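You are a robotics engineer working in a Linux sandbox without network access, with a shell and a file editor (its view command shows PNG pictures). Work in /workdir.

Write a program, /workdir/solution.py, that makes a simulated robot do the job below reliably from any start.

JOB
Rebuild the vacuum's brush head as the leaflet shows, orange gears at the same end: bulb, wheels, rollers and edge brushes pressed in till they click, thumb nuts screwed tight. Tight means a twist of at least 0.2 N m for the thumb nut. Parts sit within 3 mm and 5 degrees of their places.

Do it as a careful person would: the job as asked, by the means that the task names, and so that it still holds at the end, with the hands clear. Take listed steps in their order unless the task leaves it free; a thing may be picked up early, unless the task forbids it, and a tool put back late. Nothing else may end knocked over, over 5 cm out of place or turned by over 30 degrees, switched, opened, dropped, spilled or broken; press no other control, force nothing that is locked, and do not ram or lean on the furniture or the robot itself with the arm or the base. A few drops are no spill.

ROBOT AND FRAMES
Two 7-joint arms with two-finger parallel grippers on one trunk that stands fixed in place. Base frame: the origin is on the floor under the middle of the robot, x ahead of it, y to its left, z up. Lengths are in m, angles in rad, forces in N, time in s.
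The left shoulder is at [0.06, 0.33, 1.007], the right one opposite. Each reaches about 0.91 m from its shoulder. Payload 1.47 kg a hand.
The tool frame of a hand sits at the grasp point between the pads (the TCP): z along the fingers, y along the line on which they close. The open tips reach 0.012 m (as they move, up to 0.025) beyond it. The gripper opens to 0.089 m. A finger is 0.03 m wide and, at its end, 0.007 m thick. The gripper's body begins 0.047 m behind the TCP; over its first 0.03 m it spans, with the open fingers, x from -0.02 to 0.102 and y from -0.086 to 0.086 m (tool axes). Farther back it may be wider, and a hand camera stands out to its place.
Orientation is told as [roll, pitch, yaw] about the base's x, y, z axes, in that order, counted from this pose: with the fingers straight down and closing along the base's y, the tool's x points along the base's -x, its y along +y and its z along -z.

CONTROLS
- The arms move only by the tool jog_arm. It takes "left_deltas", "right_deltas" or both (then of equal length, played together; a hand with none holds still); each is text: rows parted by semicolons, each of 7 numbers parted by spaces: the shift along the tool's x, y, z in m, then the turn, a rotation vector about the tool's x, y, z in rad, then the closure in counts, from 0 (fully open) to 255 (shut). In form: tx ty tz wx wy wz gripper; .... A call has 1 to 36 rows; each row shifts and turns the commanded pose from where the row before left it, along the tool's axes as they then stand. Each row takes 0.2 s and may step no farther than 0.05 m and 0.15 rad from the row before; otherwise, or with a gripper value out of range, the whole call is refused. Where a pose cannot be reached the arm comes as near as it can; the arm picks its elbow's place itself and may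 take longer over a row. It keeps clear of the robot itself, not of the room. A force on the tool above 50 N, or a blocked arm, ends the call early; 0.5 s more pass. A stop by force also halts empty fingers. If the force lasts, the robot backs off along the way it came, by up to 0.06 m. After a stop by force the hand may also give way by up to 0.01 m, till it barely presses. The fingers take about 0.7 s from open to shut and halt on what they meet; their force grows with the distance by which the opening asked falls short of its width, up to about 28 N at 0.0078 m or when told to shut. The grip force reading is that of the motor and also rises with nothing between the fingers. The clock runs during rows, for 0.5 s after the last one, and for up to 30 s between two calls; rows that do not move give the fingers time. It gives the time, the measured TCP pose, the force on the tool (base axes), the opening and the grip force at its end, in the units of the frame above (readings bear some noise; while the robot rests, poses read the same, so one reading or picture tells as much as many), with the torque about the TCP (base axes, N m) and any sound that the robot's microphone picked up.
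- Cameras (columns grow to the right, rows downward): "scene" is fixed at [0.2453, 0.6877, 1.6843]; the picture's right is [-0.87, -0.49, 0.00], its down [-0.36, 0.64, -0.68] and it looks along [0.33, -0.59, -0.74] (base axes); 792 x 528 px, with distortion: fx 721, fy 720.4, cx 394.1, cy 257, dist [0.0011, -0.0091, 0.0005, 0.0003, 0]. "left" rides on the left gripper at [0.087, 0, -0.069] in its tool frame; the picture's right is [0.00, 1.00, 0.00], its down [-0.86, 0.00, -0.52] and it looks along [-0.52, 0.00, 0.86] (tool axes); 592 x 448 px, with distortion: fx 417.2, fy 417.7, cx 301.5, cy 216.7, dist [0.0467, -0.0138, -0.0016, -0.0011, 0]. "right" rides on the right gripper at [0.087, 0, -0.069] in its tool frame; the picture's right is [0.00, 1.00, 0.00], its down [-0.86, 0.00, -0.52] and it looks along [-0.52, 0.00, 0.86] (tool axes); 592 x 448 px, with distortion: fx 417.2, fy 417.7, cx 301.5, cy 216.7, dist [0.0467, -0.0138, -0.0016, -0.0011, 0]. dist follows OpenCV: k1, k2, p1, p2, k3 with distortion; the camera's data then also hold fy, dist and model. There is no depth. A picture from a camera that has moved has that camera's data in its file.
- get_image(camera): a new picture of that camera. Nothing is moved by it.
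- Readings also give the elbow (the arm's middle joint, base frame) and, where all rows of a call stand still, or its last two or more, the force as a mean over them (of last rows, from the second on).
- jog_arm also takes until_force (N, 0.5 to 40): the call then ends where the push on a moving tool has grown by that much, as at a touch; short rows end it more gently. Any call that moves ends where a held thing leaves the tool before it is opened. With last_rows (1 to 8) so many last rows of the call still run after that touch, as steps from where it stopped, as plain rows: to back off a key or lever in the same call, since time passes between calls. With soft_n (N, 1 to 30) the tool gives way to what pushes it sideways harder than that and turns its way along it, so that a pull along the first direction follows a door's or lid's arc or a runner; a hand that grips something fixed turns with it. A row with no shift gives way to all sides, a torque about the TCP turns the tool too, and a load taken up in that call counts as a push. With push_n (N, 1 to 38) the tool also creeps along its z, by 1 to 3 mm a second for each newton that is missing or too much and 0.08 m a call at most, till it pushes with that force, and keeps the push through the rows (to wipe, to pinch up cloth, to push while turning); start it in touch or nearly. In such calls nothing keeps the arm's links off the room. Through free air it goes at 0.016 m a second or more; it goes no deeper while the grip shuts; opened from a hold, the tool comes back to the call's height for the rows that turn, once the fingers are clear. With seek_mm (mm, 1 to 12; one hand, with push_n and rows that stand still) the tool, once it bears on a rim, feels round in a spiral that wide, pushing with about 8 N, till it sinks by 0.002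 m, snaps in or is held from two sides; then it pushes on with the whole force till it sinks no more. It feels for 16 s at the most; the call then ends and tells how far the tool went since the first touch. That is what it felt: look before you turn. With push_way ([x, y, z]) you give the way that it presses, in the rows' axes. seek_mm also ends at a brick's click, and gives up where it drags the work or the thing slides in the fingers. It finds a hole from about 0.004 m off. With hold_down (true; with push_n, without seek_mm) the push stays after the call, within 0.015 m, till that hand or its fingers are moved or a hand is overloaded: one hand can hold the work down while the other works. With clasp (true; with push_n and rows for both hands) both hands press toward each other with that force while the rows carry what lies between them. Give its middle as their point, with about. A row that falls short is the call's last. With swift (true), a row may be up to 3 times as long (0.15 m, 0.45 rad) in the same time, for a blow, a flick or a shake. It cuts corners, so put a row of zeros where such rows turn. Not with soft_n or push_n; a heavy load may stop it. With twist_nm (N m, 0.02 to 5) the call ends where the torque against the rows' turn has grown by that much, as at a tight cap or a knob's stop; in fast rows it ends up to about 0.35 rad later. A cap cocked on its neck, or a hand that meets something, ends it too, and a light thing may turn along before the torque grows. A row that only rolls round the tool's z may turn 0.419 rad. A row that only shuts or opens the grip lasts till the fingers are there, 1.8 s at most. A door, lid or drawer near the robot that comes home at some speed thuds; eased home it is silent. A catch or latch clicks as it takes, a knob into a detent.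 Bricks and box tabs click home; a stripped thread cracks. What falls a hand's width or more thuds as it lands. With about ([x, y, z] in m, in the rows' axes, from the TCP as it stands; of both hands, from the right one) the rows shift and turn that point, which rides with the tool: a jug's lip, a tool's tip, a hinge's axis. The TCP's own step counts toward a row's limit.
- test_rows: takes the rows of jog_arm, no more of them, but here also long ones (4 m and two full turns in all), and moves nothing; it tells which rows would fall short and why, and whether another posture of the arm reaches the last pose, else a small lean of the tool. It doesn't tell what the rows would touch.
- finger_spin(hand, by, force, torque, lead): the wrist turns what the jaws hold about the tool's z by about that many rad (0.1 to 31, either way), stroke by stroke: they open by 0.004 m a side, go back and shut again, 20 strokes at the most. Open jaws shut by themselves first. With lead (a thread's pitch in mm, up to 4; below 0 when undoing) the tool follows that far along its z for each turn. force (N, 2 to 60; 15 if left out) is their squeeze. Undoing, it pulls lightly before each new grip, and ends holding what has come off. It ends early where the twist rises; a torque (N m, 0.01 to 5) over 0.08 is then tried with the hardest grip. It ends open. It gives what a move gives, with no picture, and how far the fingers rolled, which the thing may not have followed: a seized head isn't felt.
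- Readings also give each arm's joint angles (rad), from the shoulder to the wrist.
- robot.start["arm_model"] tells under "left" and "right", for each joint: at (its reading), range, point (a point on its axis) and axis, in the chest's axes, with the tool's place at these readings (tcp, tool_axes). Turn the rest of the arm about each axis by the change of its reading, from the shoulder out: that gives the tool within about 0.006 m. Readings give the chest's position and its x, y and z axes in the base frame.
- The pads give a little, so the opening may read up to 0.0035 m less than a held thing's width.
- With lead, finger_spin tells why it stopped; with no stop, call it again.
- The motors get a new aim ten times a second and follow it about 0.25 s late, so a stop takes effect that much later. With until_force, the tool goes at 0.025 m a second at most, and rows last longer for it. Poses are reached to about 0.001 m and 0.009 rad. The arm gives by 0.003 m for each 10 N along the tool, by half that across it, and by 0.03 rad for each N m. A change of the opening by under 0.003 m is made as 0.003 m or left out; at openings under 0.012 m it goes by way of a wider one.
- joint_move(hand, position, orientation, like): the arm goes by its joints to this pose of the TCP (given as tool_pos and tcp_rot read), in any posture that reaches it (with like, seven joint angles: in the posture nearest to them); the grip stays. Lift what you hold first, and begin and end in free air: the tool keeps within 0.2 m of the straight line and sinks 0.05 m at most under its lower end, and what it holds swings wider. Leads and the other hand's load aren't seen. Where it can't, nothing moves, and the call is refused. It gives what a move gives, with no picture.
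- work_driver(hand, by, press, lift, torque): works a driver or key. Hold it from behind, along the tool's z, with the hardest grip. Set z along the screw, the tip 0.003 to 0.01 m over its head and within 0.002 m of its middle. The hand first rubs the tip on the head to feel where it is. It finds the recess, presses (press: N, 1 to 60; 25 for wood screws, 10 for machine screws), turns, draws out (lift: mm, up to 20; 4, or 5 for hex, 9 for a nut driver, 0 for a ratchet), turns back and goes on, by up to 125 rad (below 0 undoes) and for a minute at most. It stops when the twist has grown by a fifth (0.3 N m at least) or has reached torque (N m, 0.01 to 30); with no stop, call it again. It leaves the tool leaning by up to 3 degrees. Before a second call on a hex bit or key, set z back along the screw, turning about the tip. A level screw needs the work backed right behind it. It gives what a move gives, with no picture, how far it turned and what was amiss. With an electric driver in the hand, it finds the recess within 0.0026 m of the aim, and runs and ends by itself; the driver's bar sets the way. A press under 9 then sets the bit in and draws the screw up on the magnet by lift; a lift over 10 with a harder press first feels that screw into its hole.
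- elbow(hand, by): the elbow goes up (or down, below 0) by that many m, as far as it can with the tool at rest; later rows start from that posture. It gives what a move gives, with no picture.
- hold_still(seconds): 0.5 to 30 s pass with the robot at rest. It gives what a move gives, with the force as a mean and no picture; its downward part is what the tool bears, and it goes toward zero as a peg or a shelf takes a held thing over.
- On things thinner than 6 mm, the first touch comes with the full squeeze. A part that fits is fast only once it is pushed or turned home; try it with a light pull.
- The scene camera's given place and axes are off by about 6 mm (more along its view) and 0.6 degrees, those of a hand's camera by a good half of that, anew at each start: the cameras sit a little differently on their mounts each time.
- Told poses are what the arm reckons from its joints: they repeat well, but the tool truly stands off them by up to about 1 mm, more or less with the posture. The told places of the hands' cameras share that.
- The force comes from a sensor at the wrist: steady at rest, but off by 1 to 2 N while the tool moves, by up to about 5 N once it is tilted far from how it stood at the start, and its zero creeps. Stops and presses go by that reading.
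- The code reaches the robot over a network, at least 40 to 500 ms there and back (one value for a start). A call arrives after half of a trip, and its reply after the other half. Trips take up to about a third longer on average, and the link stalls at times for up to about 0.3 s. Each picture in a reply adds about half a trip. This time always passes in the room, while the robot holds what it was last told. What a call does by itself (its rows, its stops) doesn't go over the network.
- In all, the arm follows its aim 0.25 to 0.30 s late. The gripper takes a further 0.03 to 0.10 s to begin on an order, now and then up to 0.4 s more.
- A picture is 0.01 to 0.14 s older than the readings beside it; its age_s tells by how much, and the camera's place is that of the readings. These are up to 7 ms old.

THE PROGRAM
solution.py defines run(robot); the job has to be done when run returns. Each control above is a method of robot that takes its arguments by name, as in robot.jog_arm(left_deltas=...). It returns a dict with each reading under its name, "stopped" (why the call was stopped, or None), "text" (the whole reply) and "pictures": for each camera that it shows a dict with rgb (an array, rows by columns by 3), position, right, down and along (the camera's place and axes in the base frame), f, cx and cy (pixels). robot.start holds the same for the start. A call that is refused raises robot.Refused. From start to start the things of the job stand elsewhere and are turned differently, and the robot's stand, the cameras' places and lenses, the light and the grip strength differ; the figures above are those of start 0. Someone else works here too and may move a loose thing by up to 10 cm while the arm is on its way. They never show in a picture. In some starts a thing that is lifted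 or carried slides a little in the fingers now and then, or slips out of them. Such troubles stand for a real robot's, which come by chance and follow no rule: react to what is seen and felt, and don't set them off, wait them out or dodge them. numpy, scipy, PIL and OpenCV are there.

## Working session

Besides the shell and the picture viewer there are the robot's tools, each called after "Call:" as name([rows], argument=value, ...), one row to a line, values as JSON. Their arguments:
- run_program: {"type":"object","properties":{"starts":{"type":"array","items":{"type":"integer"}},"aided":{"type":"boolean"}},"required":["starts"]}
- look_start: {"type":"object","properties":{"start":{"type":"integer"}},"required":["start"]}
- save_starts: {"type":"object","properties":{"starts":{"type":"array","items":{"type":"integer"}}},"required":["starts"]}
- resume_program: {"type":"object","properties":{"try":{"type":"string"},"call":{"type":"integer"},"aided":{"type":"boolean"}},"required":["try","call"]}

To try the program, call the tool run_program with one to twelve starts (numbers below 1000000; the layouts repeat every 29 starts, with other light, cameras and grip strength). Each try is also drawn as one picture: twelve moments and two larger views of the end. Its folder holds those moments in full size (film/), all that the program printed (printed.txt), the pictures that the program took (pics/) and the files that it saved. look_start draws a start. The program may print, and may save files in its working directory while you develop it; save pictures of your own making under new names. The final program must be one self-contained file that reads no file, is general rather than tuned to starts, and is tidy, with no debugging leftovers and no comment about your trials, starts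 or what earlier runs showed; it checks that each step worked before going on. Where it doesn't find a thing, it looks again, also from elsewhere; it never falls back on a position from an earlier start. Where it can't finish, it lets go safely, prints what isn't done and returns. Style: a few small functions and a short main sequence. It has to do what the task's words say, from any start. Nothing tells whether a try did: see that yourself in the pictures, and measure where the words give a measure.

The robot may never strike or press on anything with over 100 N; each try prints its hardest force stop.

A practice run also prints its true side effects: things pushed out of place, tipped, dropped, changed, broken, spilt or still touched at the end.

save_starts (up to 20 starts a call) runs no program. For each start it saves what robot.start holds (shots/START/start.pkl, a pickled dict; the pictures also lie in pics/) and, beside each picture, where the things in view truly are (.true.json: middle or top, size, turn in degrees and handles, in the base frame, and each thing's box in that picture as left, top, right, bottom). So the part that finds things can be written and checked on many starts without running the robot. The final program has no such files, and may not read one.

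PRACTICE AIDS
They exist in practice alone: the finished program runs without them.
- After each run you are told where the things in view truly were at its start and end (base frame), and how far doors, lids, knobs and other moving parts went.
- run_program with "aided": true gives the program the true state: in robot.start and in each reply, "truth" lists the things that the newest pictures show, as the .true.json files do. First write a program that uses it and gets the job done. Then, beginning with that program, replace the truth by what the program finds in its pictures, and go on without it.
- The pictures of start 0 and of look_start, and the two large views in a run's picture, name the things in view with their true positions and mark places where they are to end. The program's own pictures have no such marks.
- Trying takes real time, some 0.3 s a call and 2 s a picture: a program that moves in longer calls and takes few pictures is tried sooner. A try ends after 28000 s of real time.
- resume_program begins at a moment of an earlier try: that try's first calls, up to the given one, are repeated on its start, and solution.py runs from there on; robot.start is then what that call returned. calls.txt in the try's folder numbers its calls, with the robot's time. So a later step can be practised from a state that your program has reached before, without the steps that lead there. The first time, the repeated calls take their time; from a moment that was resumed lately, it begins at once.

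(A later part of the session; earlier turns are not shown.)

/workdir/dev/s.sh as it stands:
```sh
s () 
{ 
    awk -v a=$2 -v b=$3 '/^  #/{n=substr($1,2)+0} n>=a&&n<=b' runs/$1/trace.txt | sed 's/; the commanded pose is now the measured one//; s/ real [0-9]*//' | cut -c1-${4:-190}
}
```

View /workdir/runs/022_start296/film.png

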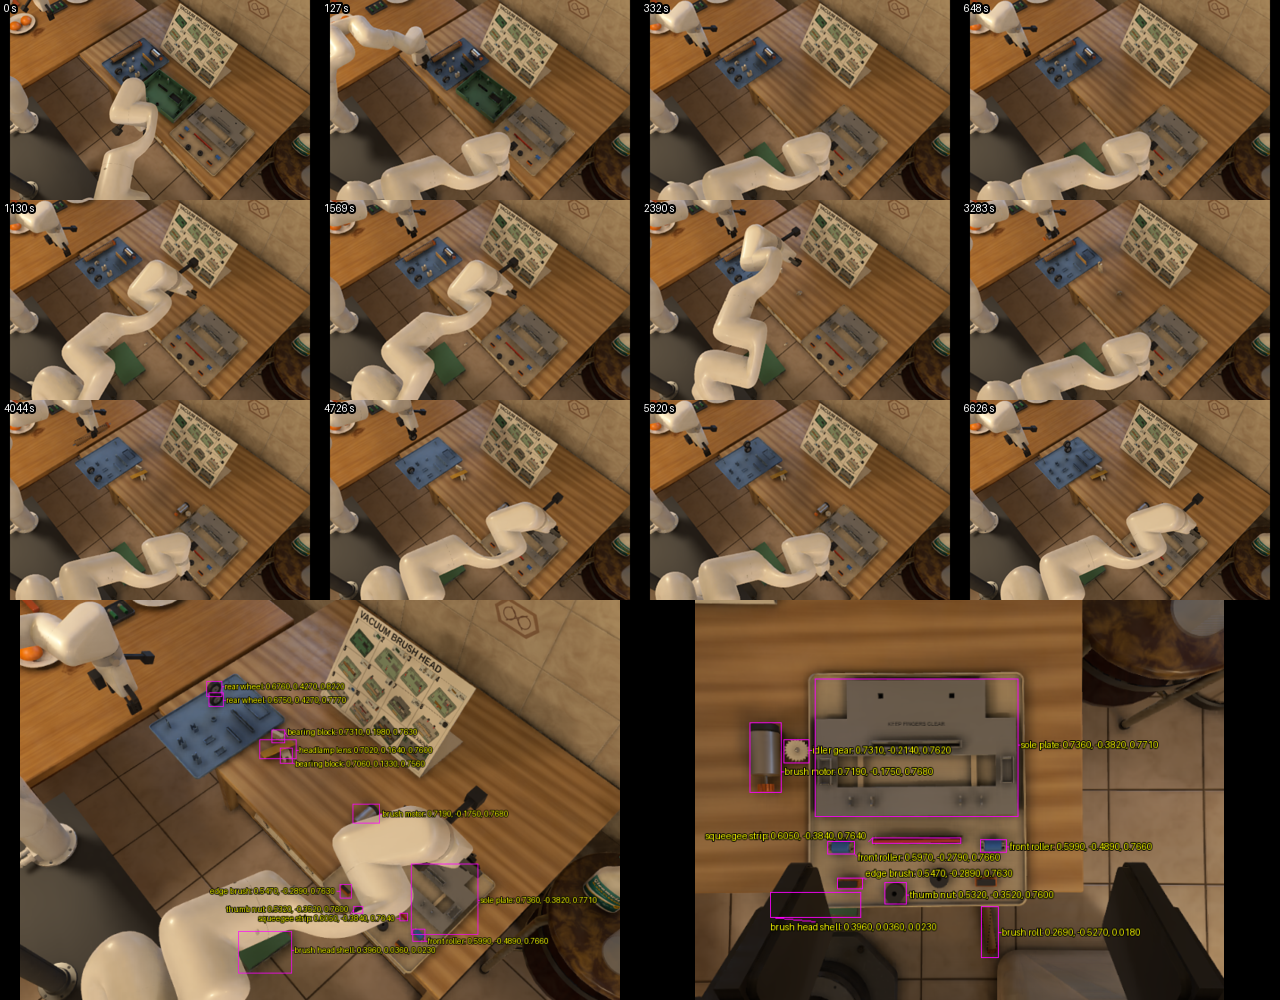

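```bash
cd /workdir; source dev/s.sh; s 022_start296 62 122 200 | grep -v "slide "
```

```text
  #62 t174 jog_a L  [472.5, 157.6, 55.3] [-0.2, -0.2, 90.0] F [0.6, -0.8, -0.2] T [0.27, -0.01, -0.03] w2.9 f26   
  #63 t174 jog_a L  [473.2, 157.4, 54.9] [-0.1, -0.2, 90.0] F [0.1, 0.0, -0.1] T [0.01, 0.0, -0.01] w18.0 f0   
  #64 t176 jog_a L  [472.9, 157.8, 165.1] [-0.2, -0.1, 90.1] F [-0.1, -0.1, -0.5] T [0.02, -0.02, 0.01] w18.0 f0 q3 0.42  
  #65 t177 jog_a L  [473.3, 157.4, 165.6] [-0.2, -0.1, 90.0] F [0.1, -0.1, 0.0] T [0.02, -0.01, -0.01] w59.2 f0 q3 0.42  
  #66 pic left 
    match shell span 0.012 -> 0.77 [567.3, 61.2, 0.3, -0.1, 0.1, -89.4]
    next_move === circuit board left (1, 6, -5, (0, 0, 0)) grasp [0.0, 0.0, 20.0, 0.0, 0.0, 0.0] open [0.022 0.022] 
  #67 t184 jog_a L  [638.9, 292.5, 117.2] [-0.3, -0.1, -90.3] F [0.1, -0.1, -0.3] T [0.03, -0.01, -0.01] w59.2 f0   
  #68 pic left 
    match drive tray span 0.012 -> 0.48 [628.7, 363.3, -1.0, -0.0, -0.1, -90.4]
    confirm circuit board True 0.71 seat 183.2
    locate circuit board local [73.2, 9.9, 23.0, 0.1, -0.0, 0.1] true [-0.2, 1.0, 0.9] yaw -91.0 tilt 0
  #69 t187 jog_a L  [638.0, 289.8, 77.2] [0.1, -0.1, -90.3] F [-0.1, -0.1, -0.2] T [0.03, -0.02, 0.0] w22.3 f0   
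  #70 t189 jog_a L {'until_force': 5} [638.1, 289.9, 42.5] [0.0, -0.1, -90.3] F [0.1, -0.1, 0.0] T [0.02, 0.02, 0.0] w22.3 f0   
  #71 t190 jog_a L  [638.1, 289.9, 42.3] [0.1, -0.1, -90.3] F [0.2, -0.1, -0.1] T [0.02, 0.02, 0.0] w5.9 f27   
  #72 t192 jog_a L  [638.0, 289.8, 67.7] [0.1, -0.1, -90.3] F [-0.1, -0.1, -0.3] T [0.02, -0.03, -0.01] w5.9 f28   
  #73 t195 jog_a L  [597.0, 111.1, 118.1] [0.1, 0.0, -89.3] F [0.0, 0.1, -0.3] T [-0.01, 0.0, 0.0] w5.9 f27   
  #74 pic left 
    held circuit board true [-0.0, 0.7, 1.1] yaw -89.0 tilt 0
    match shell span 0.012 -> 0.65 [566.4, 60.7, -0.7, -0.1, -0.1, -89.6]
  #75 t200 jog_a L {'until_force': 6} [596.1, 111.3, 60.1] [0.0, 0.0, -89.8] F [-0.1, -0.1, -0.3] T [0.02, -0.02, 0.0] w5.9 f28   
  #76 pic left 
    held circuit board true [-0.1, 1.5, 1.1] yaw -90.0 tilt 0
  #77 t201 jog_a L {'until_force': 6} [596.3, 111.5, 56.3] [0.1, 0.0, -89.8] F [0.1, -0.1, -0.2] T [0.01, 0.01, -0.01] w5.9 f28   
  #78 t203 jog_a L {'until_force': 4} [596.0, 110.6, 42.3] [0.0, 0.0, -89.8] F [0.0, 0.1, 0.3] T [-0.01, 0.02, 0.0] w5.9 f27  row 10 (left hand): FORCE; the commanded pose now lies on the row's li 
    lower circuit board HIGH 0.1
  #79 t204 jog_a L  [596.1, 110.5, 42.2] [0.0, 0.0, -89.8] F [0.1, 0.0, -0.1] T [0.01, 0.0, 0.01] w22.0 f0   
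  #80 t206 jog_a L  [595.8, 110.6, 68.4] [0.1, 0.0, -89.8] F [0.1, -0.1, -0.1] T [0.02, 0.01, -0.01] w22.0 f0   
  #81 t210 jog_a L  [598.1, 110.6, 138.4] [0.0, -0.2, 158.1] F [0.1, 0.0, 0.0] T [0.01, 0.02, 0.01] w88.7 f0   
  #82 pic left 
  #83 t214 jog_a L  [596.1, 110.0, 138.3] [0.0, 0.0, 83.4] F [0.1, -0.1, -0.1] T [0.01, 0.0, 0.0] w88.7 f0 q3 0.64  
  #84 pic left 
  #85 t219 jog_a L  [596.8, 112.3, 138.0] [0.1, -0.3, -127.9] F [0.3, 0.1, 0.1] T [-0.02, 0.03, -0.01] w88.7 f0   
  #86 pic left 
    match shell span 0.012 -> 0.67 [566.4, 60.7, -0.8, -0.1, 0.0, -89.7]
    seatfit circuit board 3 views 0.50 out 0.6 [-0.2, 0.2, 0.2]
    seatfit circuit board 3 views 0.54 out 2.7 [-0.3, 0.1, 2.3]
    inspect circuit board true [-0.1, 1.1, 0.8] yaw -90.0 tilt 0
--- state 86 bulb
    next_move === bulb left (1, 14.2, -4.5, (0, 0, 0)) grasp [0.0, 0.0, 20.4, -0.0, -0.0, -100.0] open [0.03 0.03] 
  #87 t225 jog_a L  [628.5, 381.3, 114.3] [0.2, -0.1, 169.5] F [0.1, 0.0, -0.2] T [0.01, 0.02, -0.01] w59.6 f0   
  #88 pic left 
    match drive tray span 0.012 -> 0.61 [628.8, 363.3, -0.8, -0.1, 0.0, -90.3]
    confirm bulb True 0.68 seat 346.5
    locate bulb local [-17.5, 0.0, 20.2, -0.0, 0.0, 0.0] true [0.0, 0.2, 0.7] yaw -91.0 tilt 0
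  #89 t229 jog_a L  [629.5, 381.3, 75.5] [0.2, 0.0, 169.5] F [0.2, 0.0, 0.0] T [0.01, 0.02, 0.0] w30.8 f0   
  #90 t232 jog_a L {'until_force': 5} [628.9, 380.9, 39.5] [0.1, -0.3, 169.8] F [0.1, -0.1, -0.1] T [0.02, 0.03, 0.0] w30.8 f0   
  #91 t233 jog_a L  [628.9, 380.9, 39.5] [0.1, -0.3, 169.8] F [0.2, 0.0, 0.0] T [0.01, 0.04, -0.01] w13.7 f28   
  #92 t235 jog_a L  [629.0, 381.3, 65.0] [0.1, -0.3, 169.9] F [0.1, -0.1, -0.1] T [0.01, 0.0, -0.01] w13.7 f28   
  #93 t239 jog_a L  [497.5, 59.7, 113.6] [-0.1, 0.1, 150.3] F [0.0, 0.1, -0.2] T [0.0, 0.0, -0.01] w13.7 f28 q3 0.51  
  #94 pic left 
    held bulb true [0.3, 0.4, 0.6] yaw -110.0 tilt 1
    match shell span 0.012 -> 0.75 [565.9, 61.6, -0.6, -0.0, -0.0, -89.6]
  #95 t243 jog_a L {'until_force': 6} [496.8, 61.4, 57.0] [-0.2, 0.1, 150.3] F [0.1, -0.2, 0.0] T [0.03, 0.01, 0.0] w13.7 f28 q3 0.47  
  #96 pic left 
    held bulb true [-0.0, 0.7, 1.2] yaw -110.0 tilt 1
  #97 t244 jog_a L {'until_force': 6} [497.2, 61.1, 53.0] [-0.2, 0.2, 150.3] F [0.1, 0.0, -0.1] T [0.0, 0.01, 0.01] w13.7 f28 q3 0.46  
  #98 t246 jog_a L {'until_force': 4} [497.1, 61.6, 47.2] [-0.2, 0.1, 150.3] F [0.2, 0.1, 0.0] T [-0.01, 0.03, -0.01] w13.7 f28 q3 0.46 row 6 (left hand): FORCE; the commanded pose now lies on the row
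    lower bulb HIGH 7.5
  #99 t252 jog_a L {'push_n': 4} [497.4, 60.3, 40.7] [0.2, 0.0, 150.5] F [-0.2, -0.2, 3.7] T [-0.01, 0.04, -0.02] w13.7 f28 q3 0.45  
  #100 t253 jog_a L {'push_n': 2, 'soft_n': 1} [496.9, 60.7, 40.7] [0.1, 0.0, 150.6] F [0.7, -0.6, 2.3] T [0.0, 0.02, -0.01] w13.7 f28 q3 0.45  
    rub bulb 0.002 RUBBED 1.0
  #101 t254 jog_a L {'until_force': 4} [496.9, 60.5, 40.5] [0.1, -0.1, 150.6] F [-0.3, 0.1, 1.9] T [0.01, 0.04, 0.01] w13.7 f28 q3 0.45 row 3 (left hand): FORCE; the commanded pose now lies on the row
    lower bulb HIGH 0.8
  #102 t255 jog_a L  [496.8, 60.5, 40.4] [0.1, -0.2, 150.6] F [0.1, -0.1, 0.0] T [0.02, 0.01, 0.0] w30.4 f0 q3 0.45  
  #103 t257 jog_a L  [497.1, 60.6, 66.6] [0.1, -0.1, 150.6] F [0.4, 0.0, 0.1] T [0.01, 0.06, -0.01] w30.4 f0 q3 0.47  
  #104 t258 jog_a L  [491.5, 64.2, 119.0] [0.0, 0.0, 148.4] F [0.2, -0.1, -0.1] T [0.01, 0.04, 0.0] w88.7 f0 q3 0.51  
  #105 pic left 
  #106 t262 jog_a L  [499.1, 67.4, 118.6] [0.2, -0.3, 73.7] F [0.2, -0.1, 0.2] T [0.02, 0.04, 0.0] w88.7 f0 q3 0.64  
  #107 pic left 
  #108 t267 jog_a L  [492.2, 57.5, 118.3] [0.0, 0.1, -137.3] F [0.1, -0.1, -0.1] T [0.01, 0.01, 0.0] w88.7 f0   
  #109 pic left 
    match shell span 0.012 -> 0.69 [566.4, 60.9, -0.8, 0.1, 0.0, -89.5]
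    seatfit bulb 3 views 0.79 out 0.5 [-0.3, -0.4, 0.0]
    seatfit bulb 3 views 0.65 out 4.2 [-0.3, -1.7, 0.6]
    inspect bulb true [-0.3, 0.9, 2.0] yaw -110.0 tilt 0
  #110 t271 jog_a L  [497.4, 60.3, 66.1] [-0.2, 0.0, 150.5] F [0.0, 0.0, 0.2] T [0.01, 0.0, 0.0] w0.0 f23 q3 0.51  
  #111 t273 jog_a L {'until_force': 4} [497.4, 59.5, 61.2] [-0.2, 0.0, 150.7] F [0.0, 0.0, 0.7] T [0.02, 0.02, -0.01] w0.0 f22 q3 0.51 row 4 (left hand): FORCE; the commanded pose now lies on the row'
  #112 t274 jog_a L {'push_n': 15, 'soft_n': 1} [493.4, 59.1, 52.0] [0.5, -0.1, 150.4] F [-5.3, 0.1, 9.5] T [0.0, 0.15, 0.0] w0.0 f22 q3 0.51  
  #113 t276 jog_a L {'push_n': 24, 'soft_n': 1} [495.5, 62.5, 23.4] [0.4, -0.7, 150.8] F [-0.3, 0.1, 0.2] T [0.01, -0.03, 0.0] w0.0 f23 q3 0.47  
  #114 t278 jog_a L {'push_n': 32, 'soft_n': 1} [486.2, 57.8, 12.1] [-0.4, 2.2, 150.0] F [-15.6, -1.0, 22.2] T [-0.32, -0.74, -0.24] w0.0 f23 q3 0.45  
  #115 t278 jog_a L {'push_n': 38, 'soft_n': 1} [486.5, 59.5, 11.7] [-0.6, 4.1, 148.9] F [-2.7, 2.1, 4.5] T [-0.13, -0.16, 0.01] w0.0 f22 q3 0.43 row 3 (left hand): the force on the tool passed its li
  #116 t283 jog_a L  [485.0, 56.5, 8.3] [-1.5, 6.8, 148.3] F [-21.6, 12.3, 39.7] T [-0.45, -1.59, -0.23] w0.0 f23   [('stops so far', '1, the hardest at 54 N')]
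  #117 t284 jog_a L  [485.0, 56.5, 8.3] [-1.5, 6.9, 148.3] F [-21.7, 12.3, 40.0] T [-0.45, -1.59, -0.24] w0.0 f22   [('stops so far', '1, the hardest at 54 N')]
  #118 t285 jog_a L  [485.0, 56.5, 8.3] [-1.5, 6.9, 148.2] F [-21.6, 12.3, 39.7] T [-0.45, -1.6, -0.25] w0.0 f23   [('stops so far', '1, the hardest at 54 N')]
  #119 t286 jog_a L  [484.5, 56.9, 4.6] [-1.8, 7.3, 148.1] F [-2.4, 1.8, -2.9] T [0.01, -0.05, 0.02] w0.0 f22  row 1 (left hand): the force on the tool passed its limit at 51 N (the [('stops so far', 
  #120 t292 jog_a L  [477.4, 50.3, -8.2] [-3.3, 9.0, 147.7] F [-25.3, 0.7, 22.3] T [0.4, -1.58, 0.33] w0.0 f22   [('stops so far', '2, the hardest at 54 N')]
  #121 t293 jog_a L {'push_n': 2, 'soft_n': 1} [472.0, 56.3, -11.4] [-4.2, 9.4, 148.7] F [-4.3, 0.9, 0.0] T [-0.06, -0.25, 0.07] w0.0 f23   [('stops so far', '2, the hardest at 54 N')]
  #122 t296 jog_a L  [499.1, 60.6, 75.8] [0.4, -0.1, 150.5] F [0.2, -0.1, -0.3] T [0.03, 0.03, 0.0] w0.0 f23 q3 0.48  [('stops so far', '2, the hardest at 54 N')]
```

```bash
cd /workdir; wc -l src/* dev/*.py dev/*.sh; ls runs | tail -30; cat dev/build.sh
```

```text
   233 src/a_geom.py
   146 src/b_things.py
   229 src/c_view.py
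   143 src/d_arm.py
   295 src/e_bench.py
   102 src/f_drag.py
   478 src/g_parts.py
    68 dev/ba.py
    70 dev/base.py
    57 dev/base2.py
    37 dev/brief.py
    17 dev/cam.py
    43 dev/crop.py
     8 dev/e1.py
     7 dev/ed.py
    25 dev/ex1.py
     4 dev/ex10.py
     3 dev/ex11.py
    35 dev/ex12.py
    30 dev/ex13.py
    40 dev/ex2.py
    33 dev/ex3.py
    11 dev/ex4.py
    15 dev/ex5.py
     8 dev/ex6.py
    12 dev/ex7.py
    13 dev/ex8.py
    19 dev/ex9.py
    17 dev/fake.py
    16 dev/lay.py
    15 dev/lay2.py
    24 dev/lg.py
    38 dev/logwrap.py
    68 dev/mf1.py
    69 dev/mf2.py
    37 dev/mk13.py
    15 dev/modelfit.py
    45 dev/models0.py
    22 dev/models1.py
    16 dev/mont.py
    42 dev/off.py
    10 dev/ov.py
    35 dev/refit.py
     5 dev/rep.py
    81 dev/tr.py
     9 dev/z.py
     5 dev/build.sh
     4 dev/s.sh
  2754 total
010_start3
011_start3
012_start3
013_start0
013_start1
013_start2
013_start4
014_start0
015_start0
016_start0
017_start0
017_start1
017_start10
017_start3
018_start101
018_start102
018_start103
018_start104
019_start121
019_start124
019_start127
019_start137
021_start201
021_start202
021_start203
021_start204
022_start292
022_start294
022_start295
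022_start296
#!/bin/bash
# build.sh [extra files...]: dev build of solution.py with call logging;  build.sh final: the plain one
cd /workdir
if [ "$1" = final ]; then cat src/*.py > solution.py; else cat src/*.py dev/tr.py "$@" dev/logwrap.py > solution.py; fi
python3 -c "import ast;ast.parse(open('/workdir/solution.py').read())" && wc -l solution.py
```

```bash
cd /workdir; cat src/a_geom.py src/b_things.py
```

```text
import functools
import itertools
from collections import namedtuple

import cv2
import numpy as np
from scipy.spatial import KDTree
from scipy.spatial.transform import Rotation

MM = 1e-3
TABLE = 0.75                                 # height of the table top
DOWN = np.diag([-1.0, 1.0, -1.0, 1.0])       # a hand with its fingers straight down
X, Y, Z = range(3)


class Trouble(Exception):
    """A step did not work out."""


# ---------------------------------------------------------------- poses (4 x 4, metres)

def shift(x=0.0, y=0.0, z=0.0):
    pose = np.eye(4)
    pose[:3, 3] = x, y, z
    return pose


def turn(x=0.0, y=0.0, z=0.0):
    pose = np.eye(4)
    pose[:3, :3] = cv2.Rodrigues(np.array([x, y, z], float))[0]
    return pose


def at(x=0.0, y=0.0, z=0.0, yaw=0.0):
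    """A pose from millimetres and degrees."""
    return shift(x * MM, y * MM, z * MM) @ turn(z=np.radians(yaw))


def nudge(pose, step):
    """A pose shifted, and turned about its own origin, along the axes that it is given in."""
    return shift(*pose[:3, 3] + step[:3]) @ turn(*step[3:]) @ shift(*-pose[:3, 3]) @ pose


def steps(pose):
    return np.r_[pose[:3, 3], Rotation.from_matrix(pose[:3, :3]).as_rotvec()]


def inv(pose):
    return np.linalg.inv(pose)


def carry(pose, points):
    return np.asarray(points) @ pose[:3, :3].T + pose[:3, 3]


def yaw_of(pose):
    return np.arctan2(pose[1, 0], pose[0, 0])


def raised(pose, by):
    return shift(z=by) @ pose


def backed(hand, by):
    return hand @ shift(z=-by)


def attitude_of(pose):
    return shift(*-pose[:3, 3]) @ pose


def apart(a, b):
    """The distance and the angle between two poses."""
    return np.linalg.norm(steps(inv(a) @ b).reshape(2, 3), axis=1)


def wrap(angle):
    return (angle + np.pi) % (2 * np.pi) - np.pi


def unit(vectors):
    return vectors / np.maximum(np.linalg.norm(vectors, axis=-1, keepdims=True), 1e-12)


def best(results):
    """The result with the highest score, which is the first item of each."""
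    return max(results, key=lambda result: result[0], default=None)


# ---------------------------------------------------------------- shapes (given in mm)

def box(x, y, z):
    """A box from three ranges; a single number means that far to either side."""
    return [("box", np.array([(-r, r) if np.isscalar(r) else sorted(r) for r in (x, y, z)]).T * MM)]


def rod(axis, span, radius, centre=(0, 0, 0), rims=True):
    span = (-span, span) if np.isscalar(span) else span
    middle = np.array(centre, float)
    middle[axis] = np.mean(span)
    return [("rod", (axis, middle * MM, radius * MM, np.ptp(span) / 2 * MM, rims))]


def ball(centre, radius):
    return [("ball", (np.array(centre) * MM, radius * MM))]


def pocket(x, y, half_x, half_y, z, wall):
    """Four walls round an opening."""
    return [solid for s in (-1, 1) for solid in
            box((x + s * half_x, x + s * (half_x + wall)), (y - half_y - wall, y + half_y + wall), z)
            + box((x - half_x, x + half_x), (y + s * half_y, y + s * (half_y + wall)), z)]


def forks(x, y, apart, half_y, notch, z):
    """Two notched plates for an axle; z is their foot, the notch's floor and their top."""
    return [solid for px in (x - apart, x + apart) for solid in
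            box((px - 1.5, px + 1.5), (y - half_y, y + half_y), z[:2])
            + box((px - 1.5, px + 1.5), (y - half_y, y - notch), z[1:])
            + box((px - 1.5, px + 1.5), (y + notch, y + half_y), z[1:])]


def spread(length, pitch):
    count = max(int(length / pitch + 0.637), 1)
    return (np.arange(count) + 0.5) / count


class Shape:
    """Boxes, rods and balls: gives points on their outlines and tells what they hide."""

    def __init__(self, solids, pitch=2.0):
        self.pitch = pitch * MM
        self.boxes = np.array([s for kind, s in solids if kind == "box"]).reshape(-1, 2, 3)
        self.rods = [s for kind, s in solids if kind == "rod"]
        self.balls = [s for kind, s in solids if kind == "ball"]
        edges = [np.zeros((0, 6))] + [self.box_edges(*b) for b in self.boxes]
        self.edges = np.vstack(edges + [self.rod_rims(*r[:4]) for r in self.rods if r[4]])
        self.skin = np.unique(np.vstack([self.outline(eye)[:, :3] for eye in np.r_[np.eye(3), 1 - np.eye(3), [[1, 1, -1]]]]), axis=0)
        self.radius, self.low, self.high = np.linalg.norm(self.skin, axis=1).max(), self.skin.min(0), self.skin.max(0)

    def box_edges(self, low, high):
        edges = []
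        for axis, a, b in itertools.product(range(3), (low, high), (low, high)):
            along = low[axis] + spread(high[axis] - low[axis], self.pitch) * (high[axis] - low[axis])
            edge = np.zeros((len(along), 6))
            edge[:, axis], edge[:, axis + 3] = along, 1
            edge[:, (axis + 1) % 3], edge[:, (axis + 2) % 3] = a[(axis + 1) % 3], b[(axis + 2) % 3]
            sides = np.delete(np.eye(3), axis, 0) * 0.05 * MM
            filled = sum(self.holds(edge[:, :3] + s @ sides) * 1 for s in np.array([[1, 1], [1, -1], [-1, 1], [-1, -1]]))
            edges.append(edge[filled % 2 == 1])         # seams within a flat face don't show
        return np.vstack(edges)

    def holds(self, points):
        return ((points[:, None] > self.boxes[:, 0]) & (points[:, None] < self.boxes[:, 1])).all(2).any(1)

    def circle(self, middle, radius, u, v):
        angle = 2 * np.pi * spread(max(2 * np.pi * radius, 8 * self.pitch), self.pitch)[:, None]
        return np.c_[middle + radius * (np.cos(angle) * u + np.sin(angle) * v), np.cos(angle) * v - np.sin(angle) * u]

    def rod_rims(self, axis, middle, radius, half):
        along, u, v = np.roll(np.eye(3), -axis, 0)
        return np.vstack([self.circle(middle + s * half * along, radius, u, v) for s in (-1, 1)])

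    def outline(self, eye):
        """Rows of point and tangent on all edges, with the silhouettes seen from eye."""
        lines = [self.edges]
        for axis, middle, radius, half, _ in self.rods:
            along = np.eye(3)[axis]
            out = (eye - middle) * (1 - along)
            cos = min(radius / max(np.linalg.norm(out), 1e-9), 1)
            line = middle + (2 * spread(2 * half, self.pitch)[:, None] - 1) * half * along
            for side in (-1, 1):
                normal = cos * unit(out) + side * np.sqrt(1 - cos ** 2) * np.cross(along, unit(out))
                lines.append(np.c_[line + radius * normal, np.tile(along, (len(line), 1))])
        for middle, radius in self.balls:
            sight = unit(eye - middle)
            u = unit(np.cross(sight, [0.6, 0.8, 0]))
            lines.append(self.circle(middle, radius, u, np.cross(sight, u)))
        return np.vstack(lines)

    def near(self, points, margin):
        """Which of the points lie within a margin of the shape's bounds."""
        return ((points > self.low - margin) & (points < self.high + margin)).all(1)

    def distance(self, points):
        """How far each point is from the shape (below 0 inside)."""
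        beyond = [np.maximum(self.boxes[:, 0] - points[:, None], points[:, None] - self.boxes[:, 1])]
        for axis, middle, radius, half, _ in self.rods:
            out = np.linalg.norm(np.delete(points - middle, axis, 1), axis=1) - radius
            beyond.append(np.c_[out, np.abs(points - middle)[:, axis] - half, out * 0 - 1][:, None])
        for middle, radius in self.balls:
            beyond.append(np.c_[np.linalg.norm(points - middle, axis=1) - radius, -np.ones((len(points), 2))][:, None])
        beyond = np.hstack(beyond)
        return (np.linalg.norm(np.maximum(beyond, 0), axis=2) + np.minimum(beyond.max(2), 0)).min(1)

    def hides(self, points, eye):
        """Which of the points lie behind the shape, seen from eye."""
        skin, ray = 0.1 * MM, eye - points + 1e-9

        def slab(low, high, start, way):
            a, b = (low - start) / way, (high - start) / way
            return np.minimum(a, b), np.maximum(a, b)

        def round_span(start, way, radius):
            a, b = (way * way).sum(1), (start * way).sum(1)
            gap = b * b - a * ((start * start).sum(1) - radius ** 2)
            root = np.sqrt(np.abs(gap)) * np.sign(gap)
            return (-b - root) / a, (-b + root) / a

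        enter, leave = slab(self.boxes[:, 0] + skin, self.boxes[:, 1] - skin, points[:, None], ray[:, None])
        hidden = (np.maximum(enter.max(2), 0) < np.minimum(leave.min(2), 1)).any(1)
        for axis, middle, radius, half, _ in self.rods:
            across, start = 1 - np.eye(3)[axis], points - middle
            a, b = round_span(start * across, ray * across, radius - skin)
            c, d = slab(skin - half, half - skin, start[:, axis], ray[:, axis])
            hidden |= np.maximum(np.maximum(a, c), 0) < np.minimum(np.minimum(b, d), 1)
        for middle, radius in self.balls:
            a, b = round_span(points - middle, ray, radius - skin)
            hidden |= np.maximum(a, 0) < b
        return hidden


def gap(shape, pose, things, enough=0.0):
    """The least distance from a shape to any of the things, told up to 12 mm, and no further down than enough."""
    least = 0.012
    for thing in things:
        relative = inv(pose) @ thing.pose
        if least < enough or not shape.near(relative[None, :3, 3], thing.shape.radius + least).any():
            continue
        for solid, points in (shape, carry(relative, thing.shape.skin)), (thing.shape, carry(inv(relative), shape.skin)):
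            near = points[solid.near(points, least)]
            least = min(solid.distance(near).min(), least) if len(near) else least
    return least


# ---------------------------------------------------------------- the things of the job
# Millimetres. In the shell, x runs to the gears' end, y to the rear wheels and z up.

def mirrored(half):
    return half(-1) + half(1)


def tray(half_x, half_y):
    return box(half_x, half_y, (0, 4)) + pocket(0, 0, half_x - 3, half_y - 3, (4, 11.3), 3)


SHELL = (box(140, 95, (0, 4.2)) + box(140, (92, 95), (4, 44)) + pocket(-50, 30, 30.8, 1.6, (4, 15), 2.6)
         + pocket(50, 26, 36.3, 19.3, (4, 18), 2.6) + box((13.7, 86.3), (6.7, 45.3), (4, 8)) + rod(Z, (4, 13.6), 8.9, (0, -69, 0))
         + forks(102, -1.1, 7.5, 7.7, 3.25, (4, 22, 31.6))
         + mirrored(lambda s: box((s * 137, s * 140), 95, (4, 44)) + box((s * 46.4, s * 140), (-95, -92), (4, 44))
                    + box((s * 46.4, s * 55), (-87.8, -84.8), (4, 44)) + box((s * 52.2, s * 55), (-95, -84.8), (4, 44))
                    + box((s * 140, s * 144), 93, (6, 19.6)) + pocket(s * 119, -33, 7, 14, (4, 20), 2.6)
                    + forks(s * 115, 67, 9.5, 7.7, 3.25, (4, 39.4, 48.3))
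                    + rod(Z, (4, 44), 7.2, (s * 50, 73, 0)) + rod(Z, (44, 59), 3.1, (s * 50, 73, 0))))
DRIVE_TRAY = (tray(125, 165) + pocket(72.5, 10, 30.6, 1.4, (4, 12.4), 2.8) + pocket(47.5, 62, 52, 2, (4, 12.4), 2.8)
              + pocket(38.5, 128.5, 35.3, 18.7, (4, 12.4), 2.8) + rod(Z, (4, 11.4), 8.9, (-17.5, 0, 0))
              + forks(-22.5, -64.6, 7.5, 7.5, 3.2, (4, 20.5, 26.4))
              + mirrored(lambda s: pocket(65 + s * 27.5, -55, 6.5, 13.5, (4, 12.4), 2.8)
                         + forks(40 + s * 37.5, -124.6, 9.4, 7.6, 3.2, (4, 26.2, 32.6))
                         + box((-93, -77), (s * 114.3, s * 117.3), (4, 24))))
SOLE_TRAY = (tray(152.5, 165) + pocket(0, -72, 61.2, 2.7, (4, 12.2), 2.4)
             + mirrored(lambda s: forks(s * 105, -80, 14.3, 6, 2.8, (4, 13.7, 18.9))
                        + box((s * 76, s * 84), (-25, 141), (4, 12))))
PLATE = (box(140.2, (-95.2, -54.9), (0, 3)) + box(140.2, (-11.1, 41.2), (0, 3)) + box(97.2, (41, 69.8), (0, 3))
         + box(97.2, (76.3, 95.2), (0, 3)) + box(46.8, (41, 95.2), (0, 3)) + pocket(0, 3, 60.8, 2.7, (3, 13), 2.9)
         + mirrored(lambda s: box((s * 110.9, s * 140.2), (-95.2, 41.2), (0, 3)) + box((s * 53.2, s * 97.2), (41, 95.2), (0, 3))
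                    + pocket(s * 127, -33.1, 7.1, 15.6, (3, 12.2), 2.9) + forks(s * 75, -75, 14.5, 6.4, 2.8, (3, 10.4, 16.6))))
BOARD = box(30, 1, 18.7) + box(3.5, 3, (-1, 5)) + mirrored(lambda s: box((s * 15, s * 25), 2.8, (-5, 6)))
BULB = rod(Z, (1, 8.8), 7.2, rims=False) + ball((0, 0, 8.8), 7.2) + ball((0, 0, 1), 7.2) + rod(Z, (-16, -5), 5)
IDLER = rod(X, 5.2, 15.1) + rod(X, 11.8, 2.4)
BLOCK = box(6.1, 13.1, (-20, 10.2)) + mirrored(lambda s: box(6.1, (s * 4.8, s * 13.1), (10.2, 20)))
MOTOR = rod(X, (-35, -27.3), 18.3) + rod(X, (-27.3, 34.6), 18.1) + rod(X, (34.6, 45.4), 2) + rod(X, (45.4, 56), 9.6)
LENS = box(51.2, 1.6, 20)
ROLL = rod(X, (-108, 108.7), 16.3) + rod(X, 123.5, 3.7)
WHEEL = rod(X, 6.6, 22.4) + rod(X, 7, 12.8) + rod(X, 12.8, 2.5)
NUT = rod(Z, 6, 13) + rod(Z, (5.9, 6.05), 2.6)
ROLLER = rod(X, 11.9, 8.2) + rod(X, 17.8, 1.8, rims=False)
SQUEEGEE = box(59.8, 2, 10.5)
BRUSH = box(5.7, 14.7, (-9.3, 6.3)) + box(3.8, 12.6, (6.3, 9.7))

# Each thing's main colour, as the logarithms of red and of blue over green.
HUES = {"shell": (-0.23, -0.28), "drive tray": (-0.12, 0.17), "sole tray": (0.21, -0.31), "circuit board": (-0.42, -0.33),
        "bulb": (0.06, -0.05), "idler gear": (0.1, -0.14), "bearing block": (0.1, -0.14), "motor": (0.15, -0.2),
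        "lens": (0.3, -0.7), "brush roll": (0.36, -0.44), "rear wheel": (0.06, -0.03), "sole plate": (0.11, -0.11),
        "thumb nut": (0.14, -0.16), "front roller": (-0.33, 0.33), "squeegee": (0.94, -0.28), "edge brush": (0.6, -0.68)}


class Frame:
    """A pose that rides on another frame, or stands by itself. What is loose lies flat on a floor, in any turn."""

    def __init__(self, base=None, local=np.eye(4), loose=False):
        self.base, self.local, self.loose = base, local, loose

    @property
    def ground(self):
        return np.eye(4) if self.base is None else self.base.pose

    @property
    def pose(self):
        return self.ground @ self.local

    def put(self, pose, base):
        self.base = base
        self.local = inv(self.ground) @ pose

    def rides_on(self, frame):
        return self is frame or (self.base is not None and self.base.rides_on(frame))


class Thing(Frame):
    """A frame with a shape, the turns about z that leave it the same, and the attitudes in which it may lie loose."""

    def __init__(self, name, solids, base, local=np.eye(4), turns=(0,), rests=(), loose=False):
        super().__init__(base, local, loose)
        self.name, self.shape, self.rests = name, Shape(solids), [turn(), *rests]
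        self.turns = [at(yaw=yaw) for yaw in turns]
        self.sure = 0.5 if len(turns) > 2 else 0.37        # the support from which it counts as seen

    @property
    def points(self):
        return carry(self.pose, self.shape.skin)


# The fingers close along that axis of the part, on that width, with their tips at that height over the spot.
Grip = namedtuple("Grip", "axis width tips spot", defaults=[(0, 0, 0)])


class Part(Thing):
    """A thing with its seat and the grips that take it there.

    For a part that lies astray there are further grips, the rolls about x that leave it the same,
    and the attitudes in which it stays standing when it is let go.
    """

    def __init__(self, name, solids, base, local, seat, grips, odd_grips=(), rolls=(0,), stands=(turn(),), clicks=False,
                 turns=(0, 180), **options):
        super().__init__(name, solids, base, local, turns, **options)
        self.seat, self.grips, self.odd_grips, self.stands, self.clicks = seat, grips, list(odd_grips), stands, clicks
        self.plan = None                                    # how it was last taken up, and where to
        self.alike = np.array([same @ turn(x=np.radians(roll)) for same in self.turns for roll in rolls])


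def parts_in_order(shell, drive, sole):
    """The parts in the order of the leaflet's steps."""
    both, any_angle = (1, -1), range(0, 360, 20)

    def ends(axis, width, tips, x):
        return [Grip(axis, width, tips, (s * x, 0, 0)) for s in both]

    plate = Part("sole plate", PLATE, sole, at(0, 58, 12.3), Frame(shell, at(z=44)), [Grip(Y, 11.2, 1.5, (0, 3, 3))],
                 turns=[0], stands=(), loose=True)
    return [
        Part("circuit board", BOARD, drive, at(72.5, 10, 23), Frame(shell, at(-50, 30, 23)), [Grip(Y, 6, -5)],
             [Grip(X, 60, -1.5, (0, 0, -8)), *ends(Z, 37.4, -1.5, 29)], turns=[0], stands=()),
        Part("bulb", BULB, drive, at(-17.5, 0, 20.2), Frame(shell, at(0, -69, 20.2)), [Grip(Y, 14.2, -4.5), Grip(Y, 14.2, -2, (0, 0, 4))],
             [Grip(Y, 10, -3, (0, 0, -19))], turns=any_angle, stands=(), clicks=True),
        Part("idler gear", IDLER, drive, at(-22.5, -64.6, 23), Frame(shell, at(102, -1.1, 27.5)), [Grip(Y, 30, -10), Grip(Y, 30, -3)],
             [Grip(X, 10.4, 4)], rolls=any_angle),
        *[Part("bearing block", BLOCK, drive, at(65 + s * 27.5, -55, 24.1), Frame(shell, at(s * 119, -33, 24.2)),
               [Grip(Y, 26.2, 0), Grip(X, 12.2, 11.8)],
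               [Grip(axis, width, -1, (0, 0, z)) for axis, width in ((Y, 26.2), (X, 12.2)) for z in (8, -8)]) for s in both],
        Part("motor", MOTOR, drive, at(38.5, 128.5, 22), Frame(shell, at(50, 26, 26)), [Grip(Y, 36.2, -6.5)],
             ends(Y, 36.2, -4, 18), turns=[0], rolls=any_angle),
        Part("lens", LENS, drive, at(47.5, 62, 24.1), Frame(shell, at(0, -90, 24.2)), [Grip(Y, 3.2, 3)],
             [*ends(Z, 40, -0.5, 40), *ends(Y, 3.2, 0, 35)], rolls=(0, 180), stands=()),
        Part("brush roll", ROLL, drive, at(-85, 0, 27.8, 90), Frame(shell, at(0, -33, 39)), [Grip(Y, 34.5, -11)],
             [Grip(Y, 34.5, -4), *ends(Y, 34.5, -4, 35)], turns=[0], rolls=any_angle),
        *[Part("rear wheel", WHEEL, drive, at(40 + s * 37.5, -124.6, 28.9), Frame(shell, at(s * 115, 67, 42.5)),
               [Grip(X, 13.6, 8)], [Grip(Y, 44.8, -4)], rolls=any_angle, clicks=True) for s in both],
        plate,
        *[Part("thumb nut", NUT, sole, at(z=10.2), Frame(shell, at(s * 50, 73, 54.5)), [Grip(Y, 26, -4.5)],
               [Grip(Y, 26, 0, (0, 0, 2))], turns=any_angle, rolls=(0, 180), loose=True) for s in both],
        *[Part("front roller", ROLLER, sole, at(s * 105, -80, 15.8), Frame(plate, at(s * 75, -75, 12.2)),
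               [Grip(Y, 16.4, -7), Grip(Y, 16.4, -2)], rolls=any_angle, clicks=True) for s in both],
        Part("squeegee", SQUEEGEE, sole, at(0, -72, 14.3), Frame(plate, at(0, 3, 13.5)), [Grip(Y, 4, 1.5)],
             [*ends(Z, 21, -0.9, 42), *ends(Y, 4, 0, 40)], rolls=(0, 180), stands=()),
        *[Part("edge brush", BRUSH, sole, at(z=13.3), Frame(plate, at(s * 127, -33.1, 12.3)),
               [Grip(Y, 29.4, 1), Grip(X, 11.4, 1), Grip(Y, 29.4, 0, (0, 0, 3))], [Grip(X, 11.4, -3), Grip(Z, 19, -3)],
               rests=[turn(y=np.pi / 2)], stands=[turn(y=-0.26)], loose=True, clicks=True) for s in both]]
```

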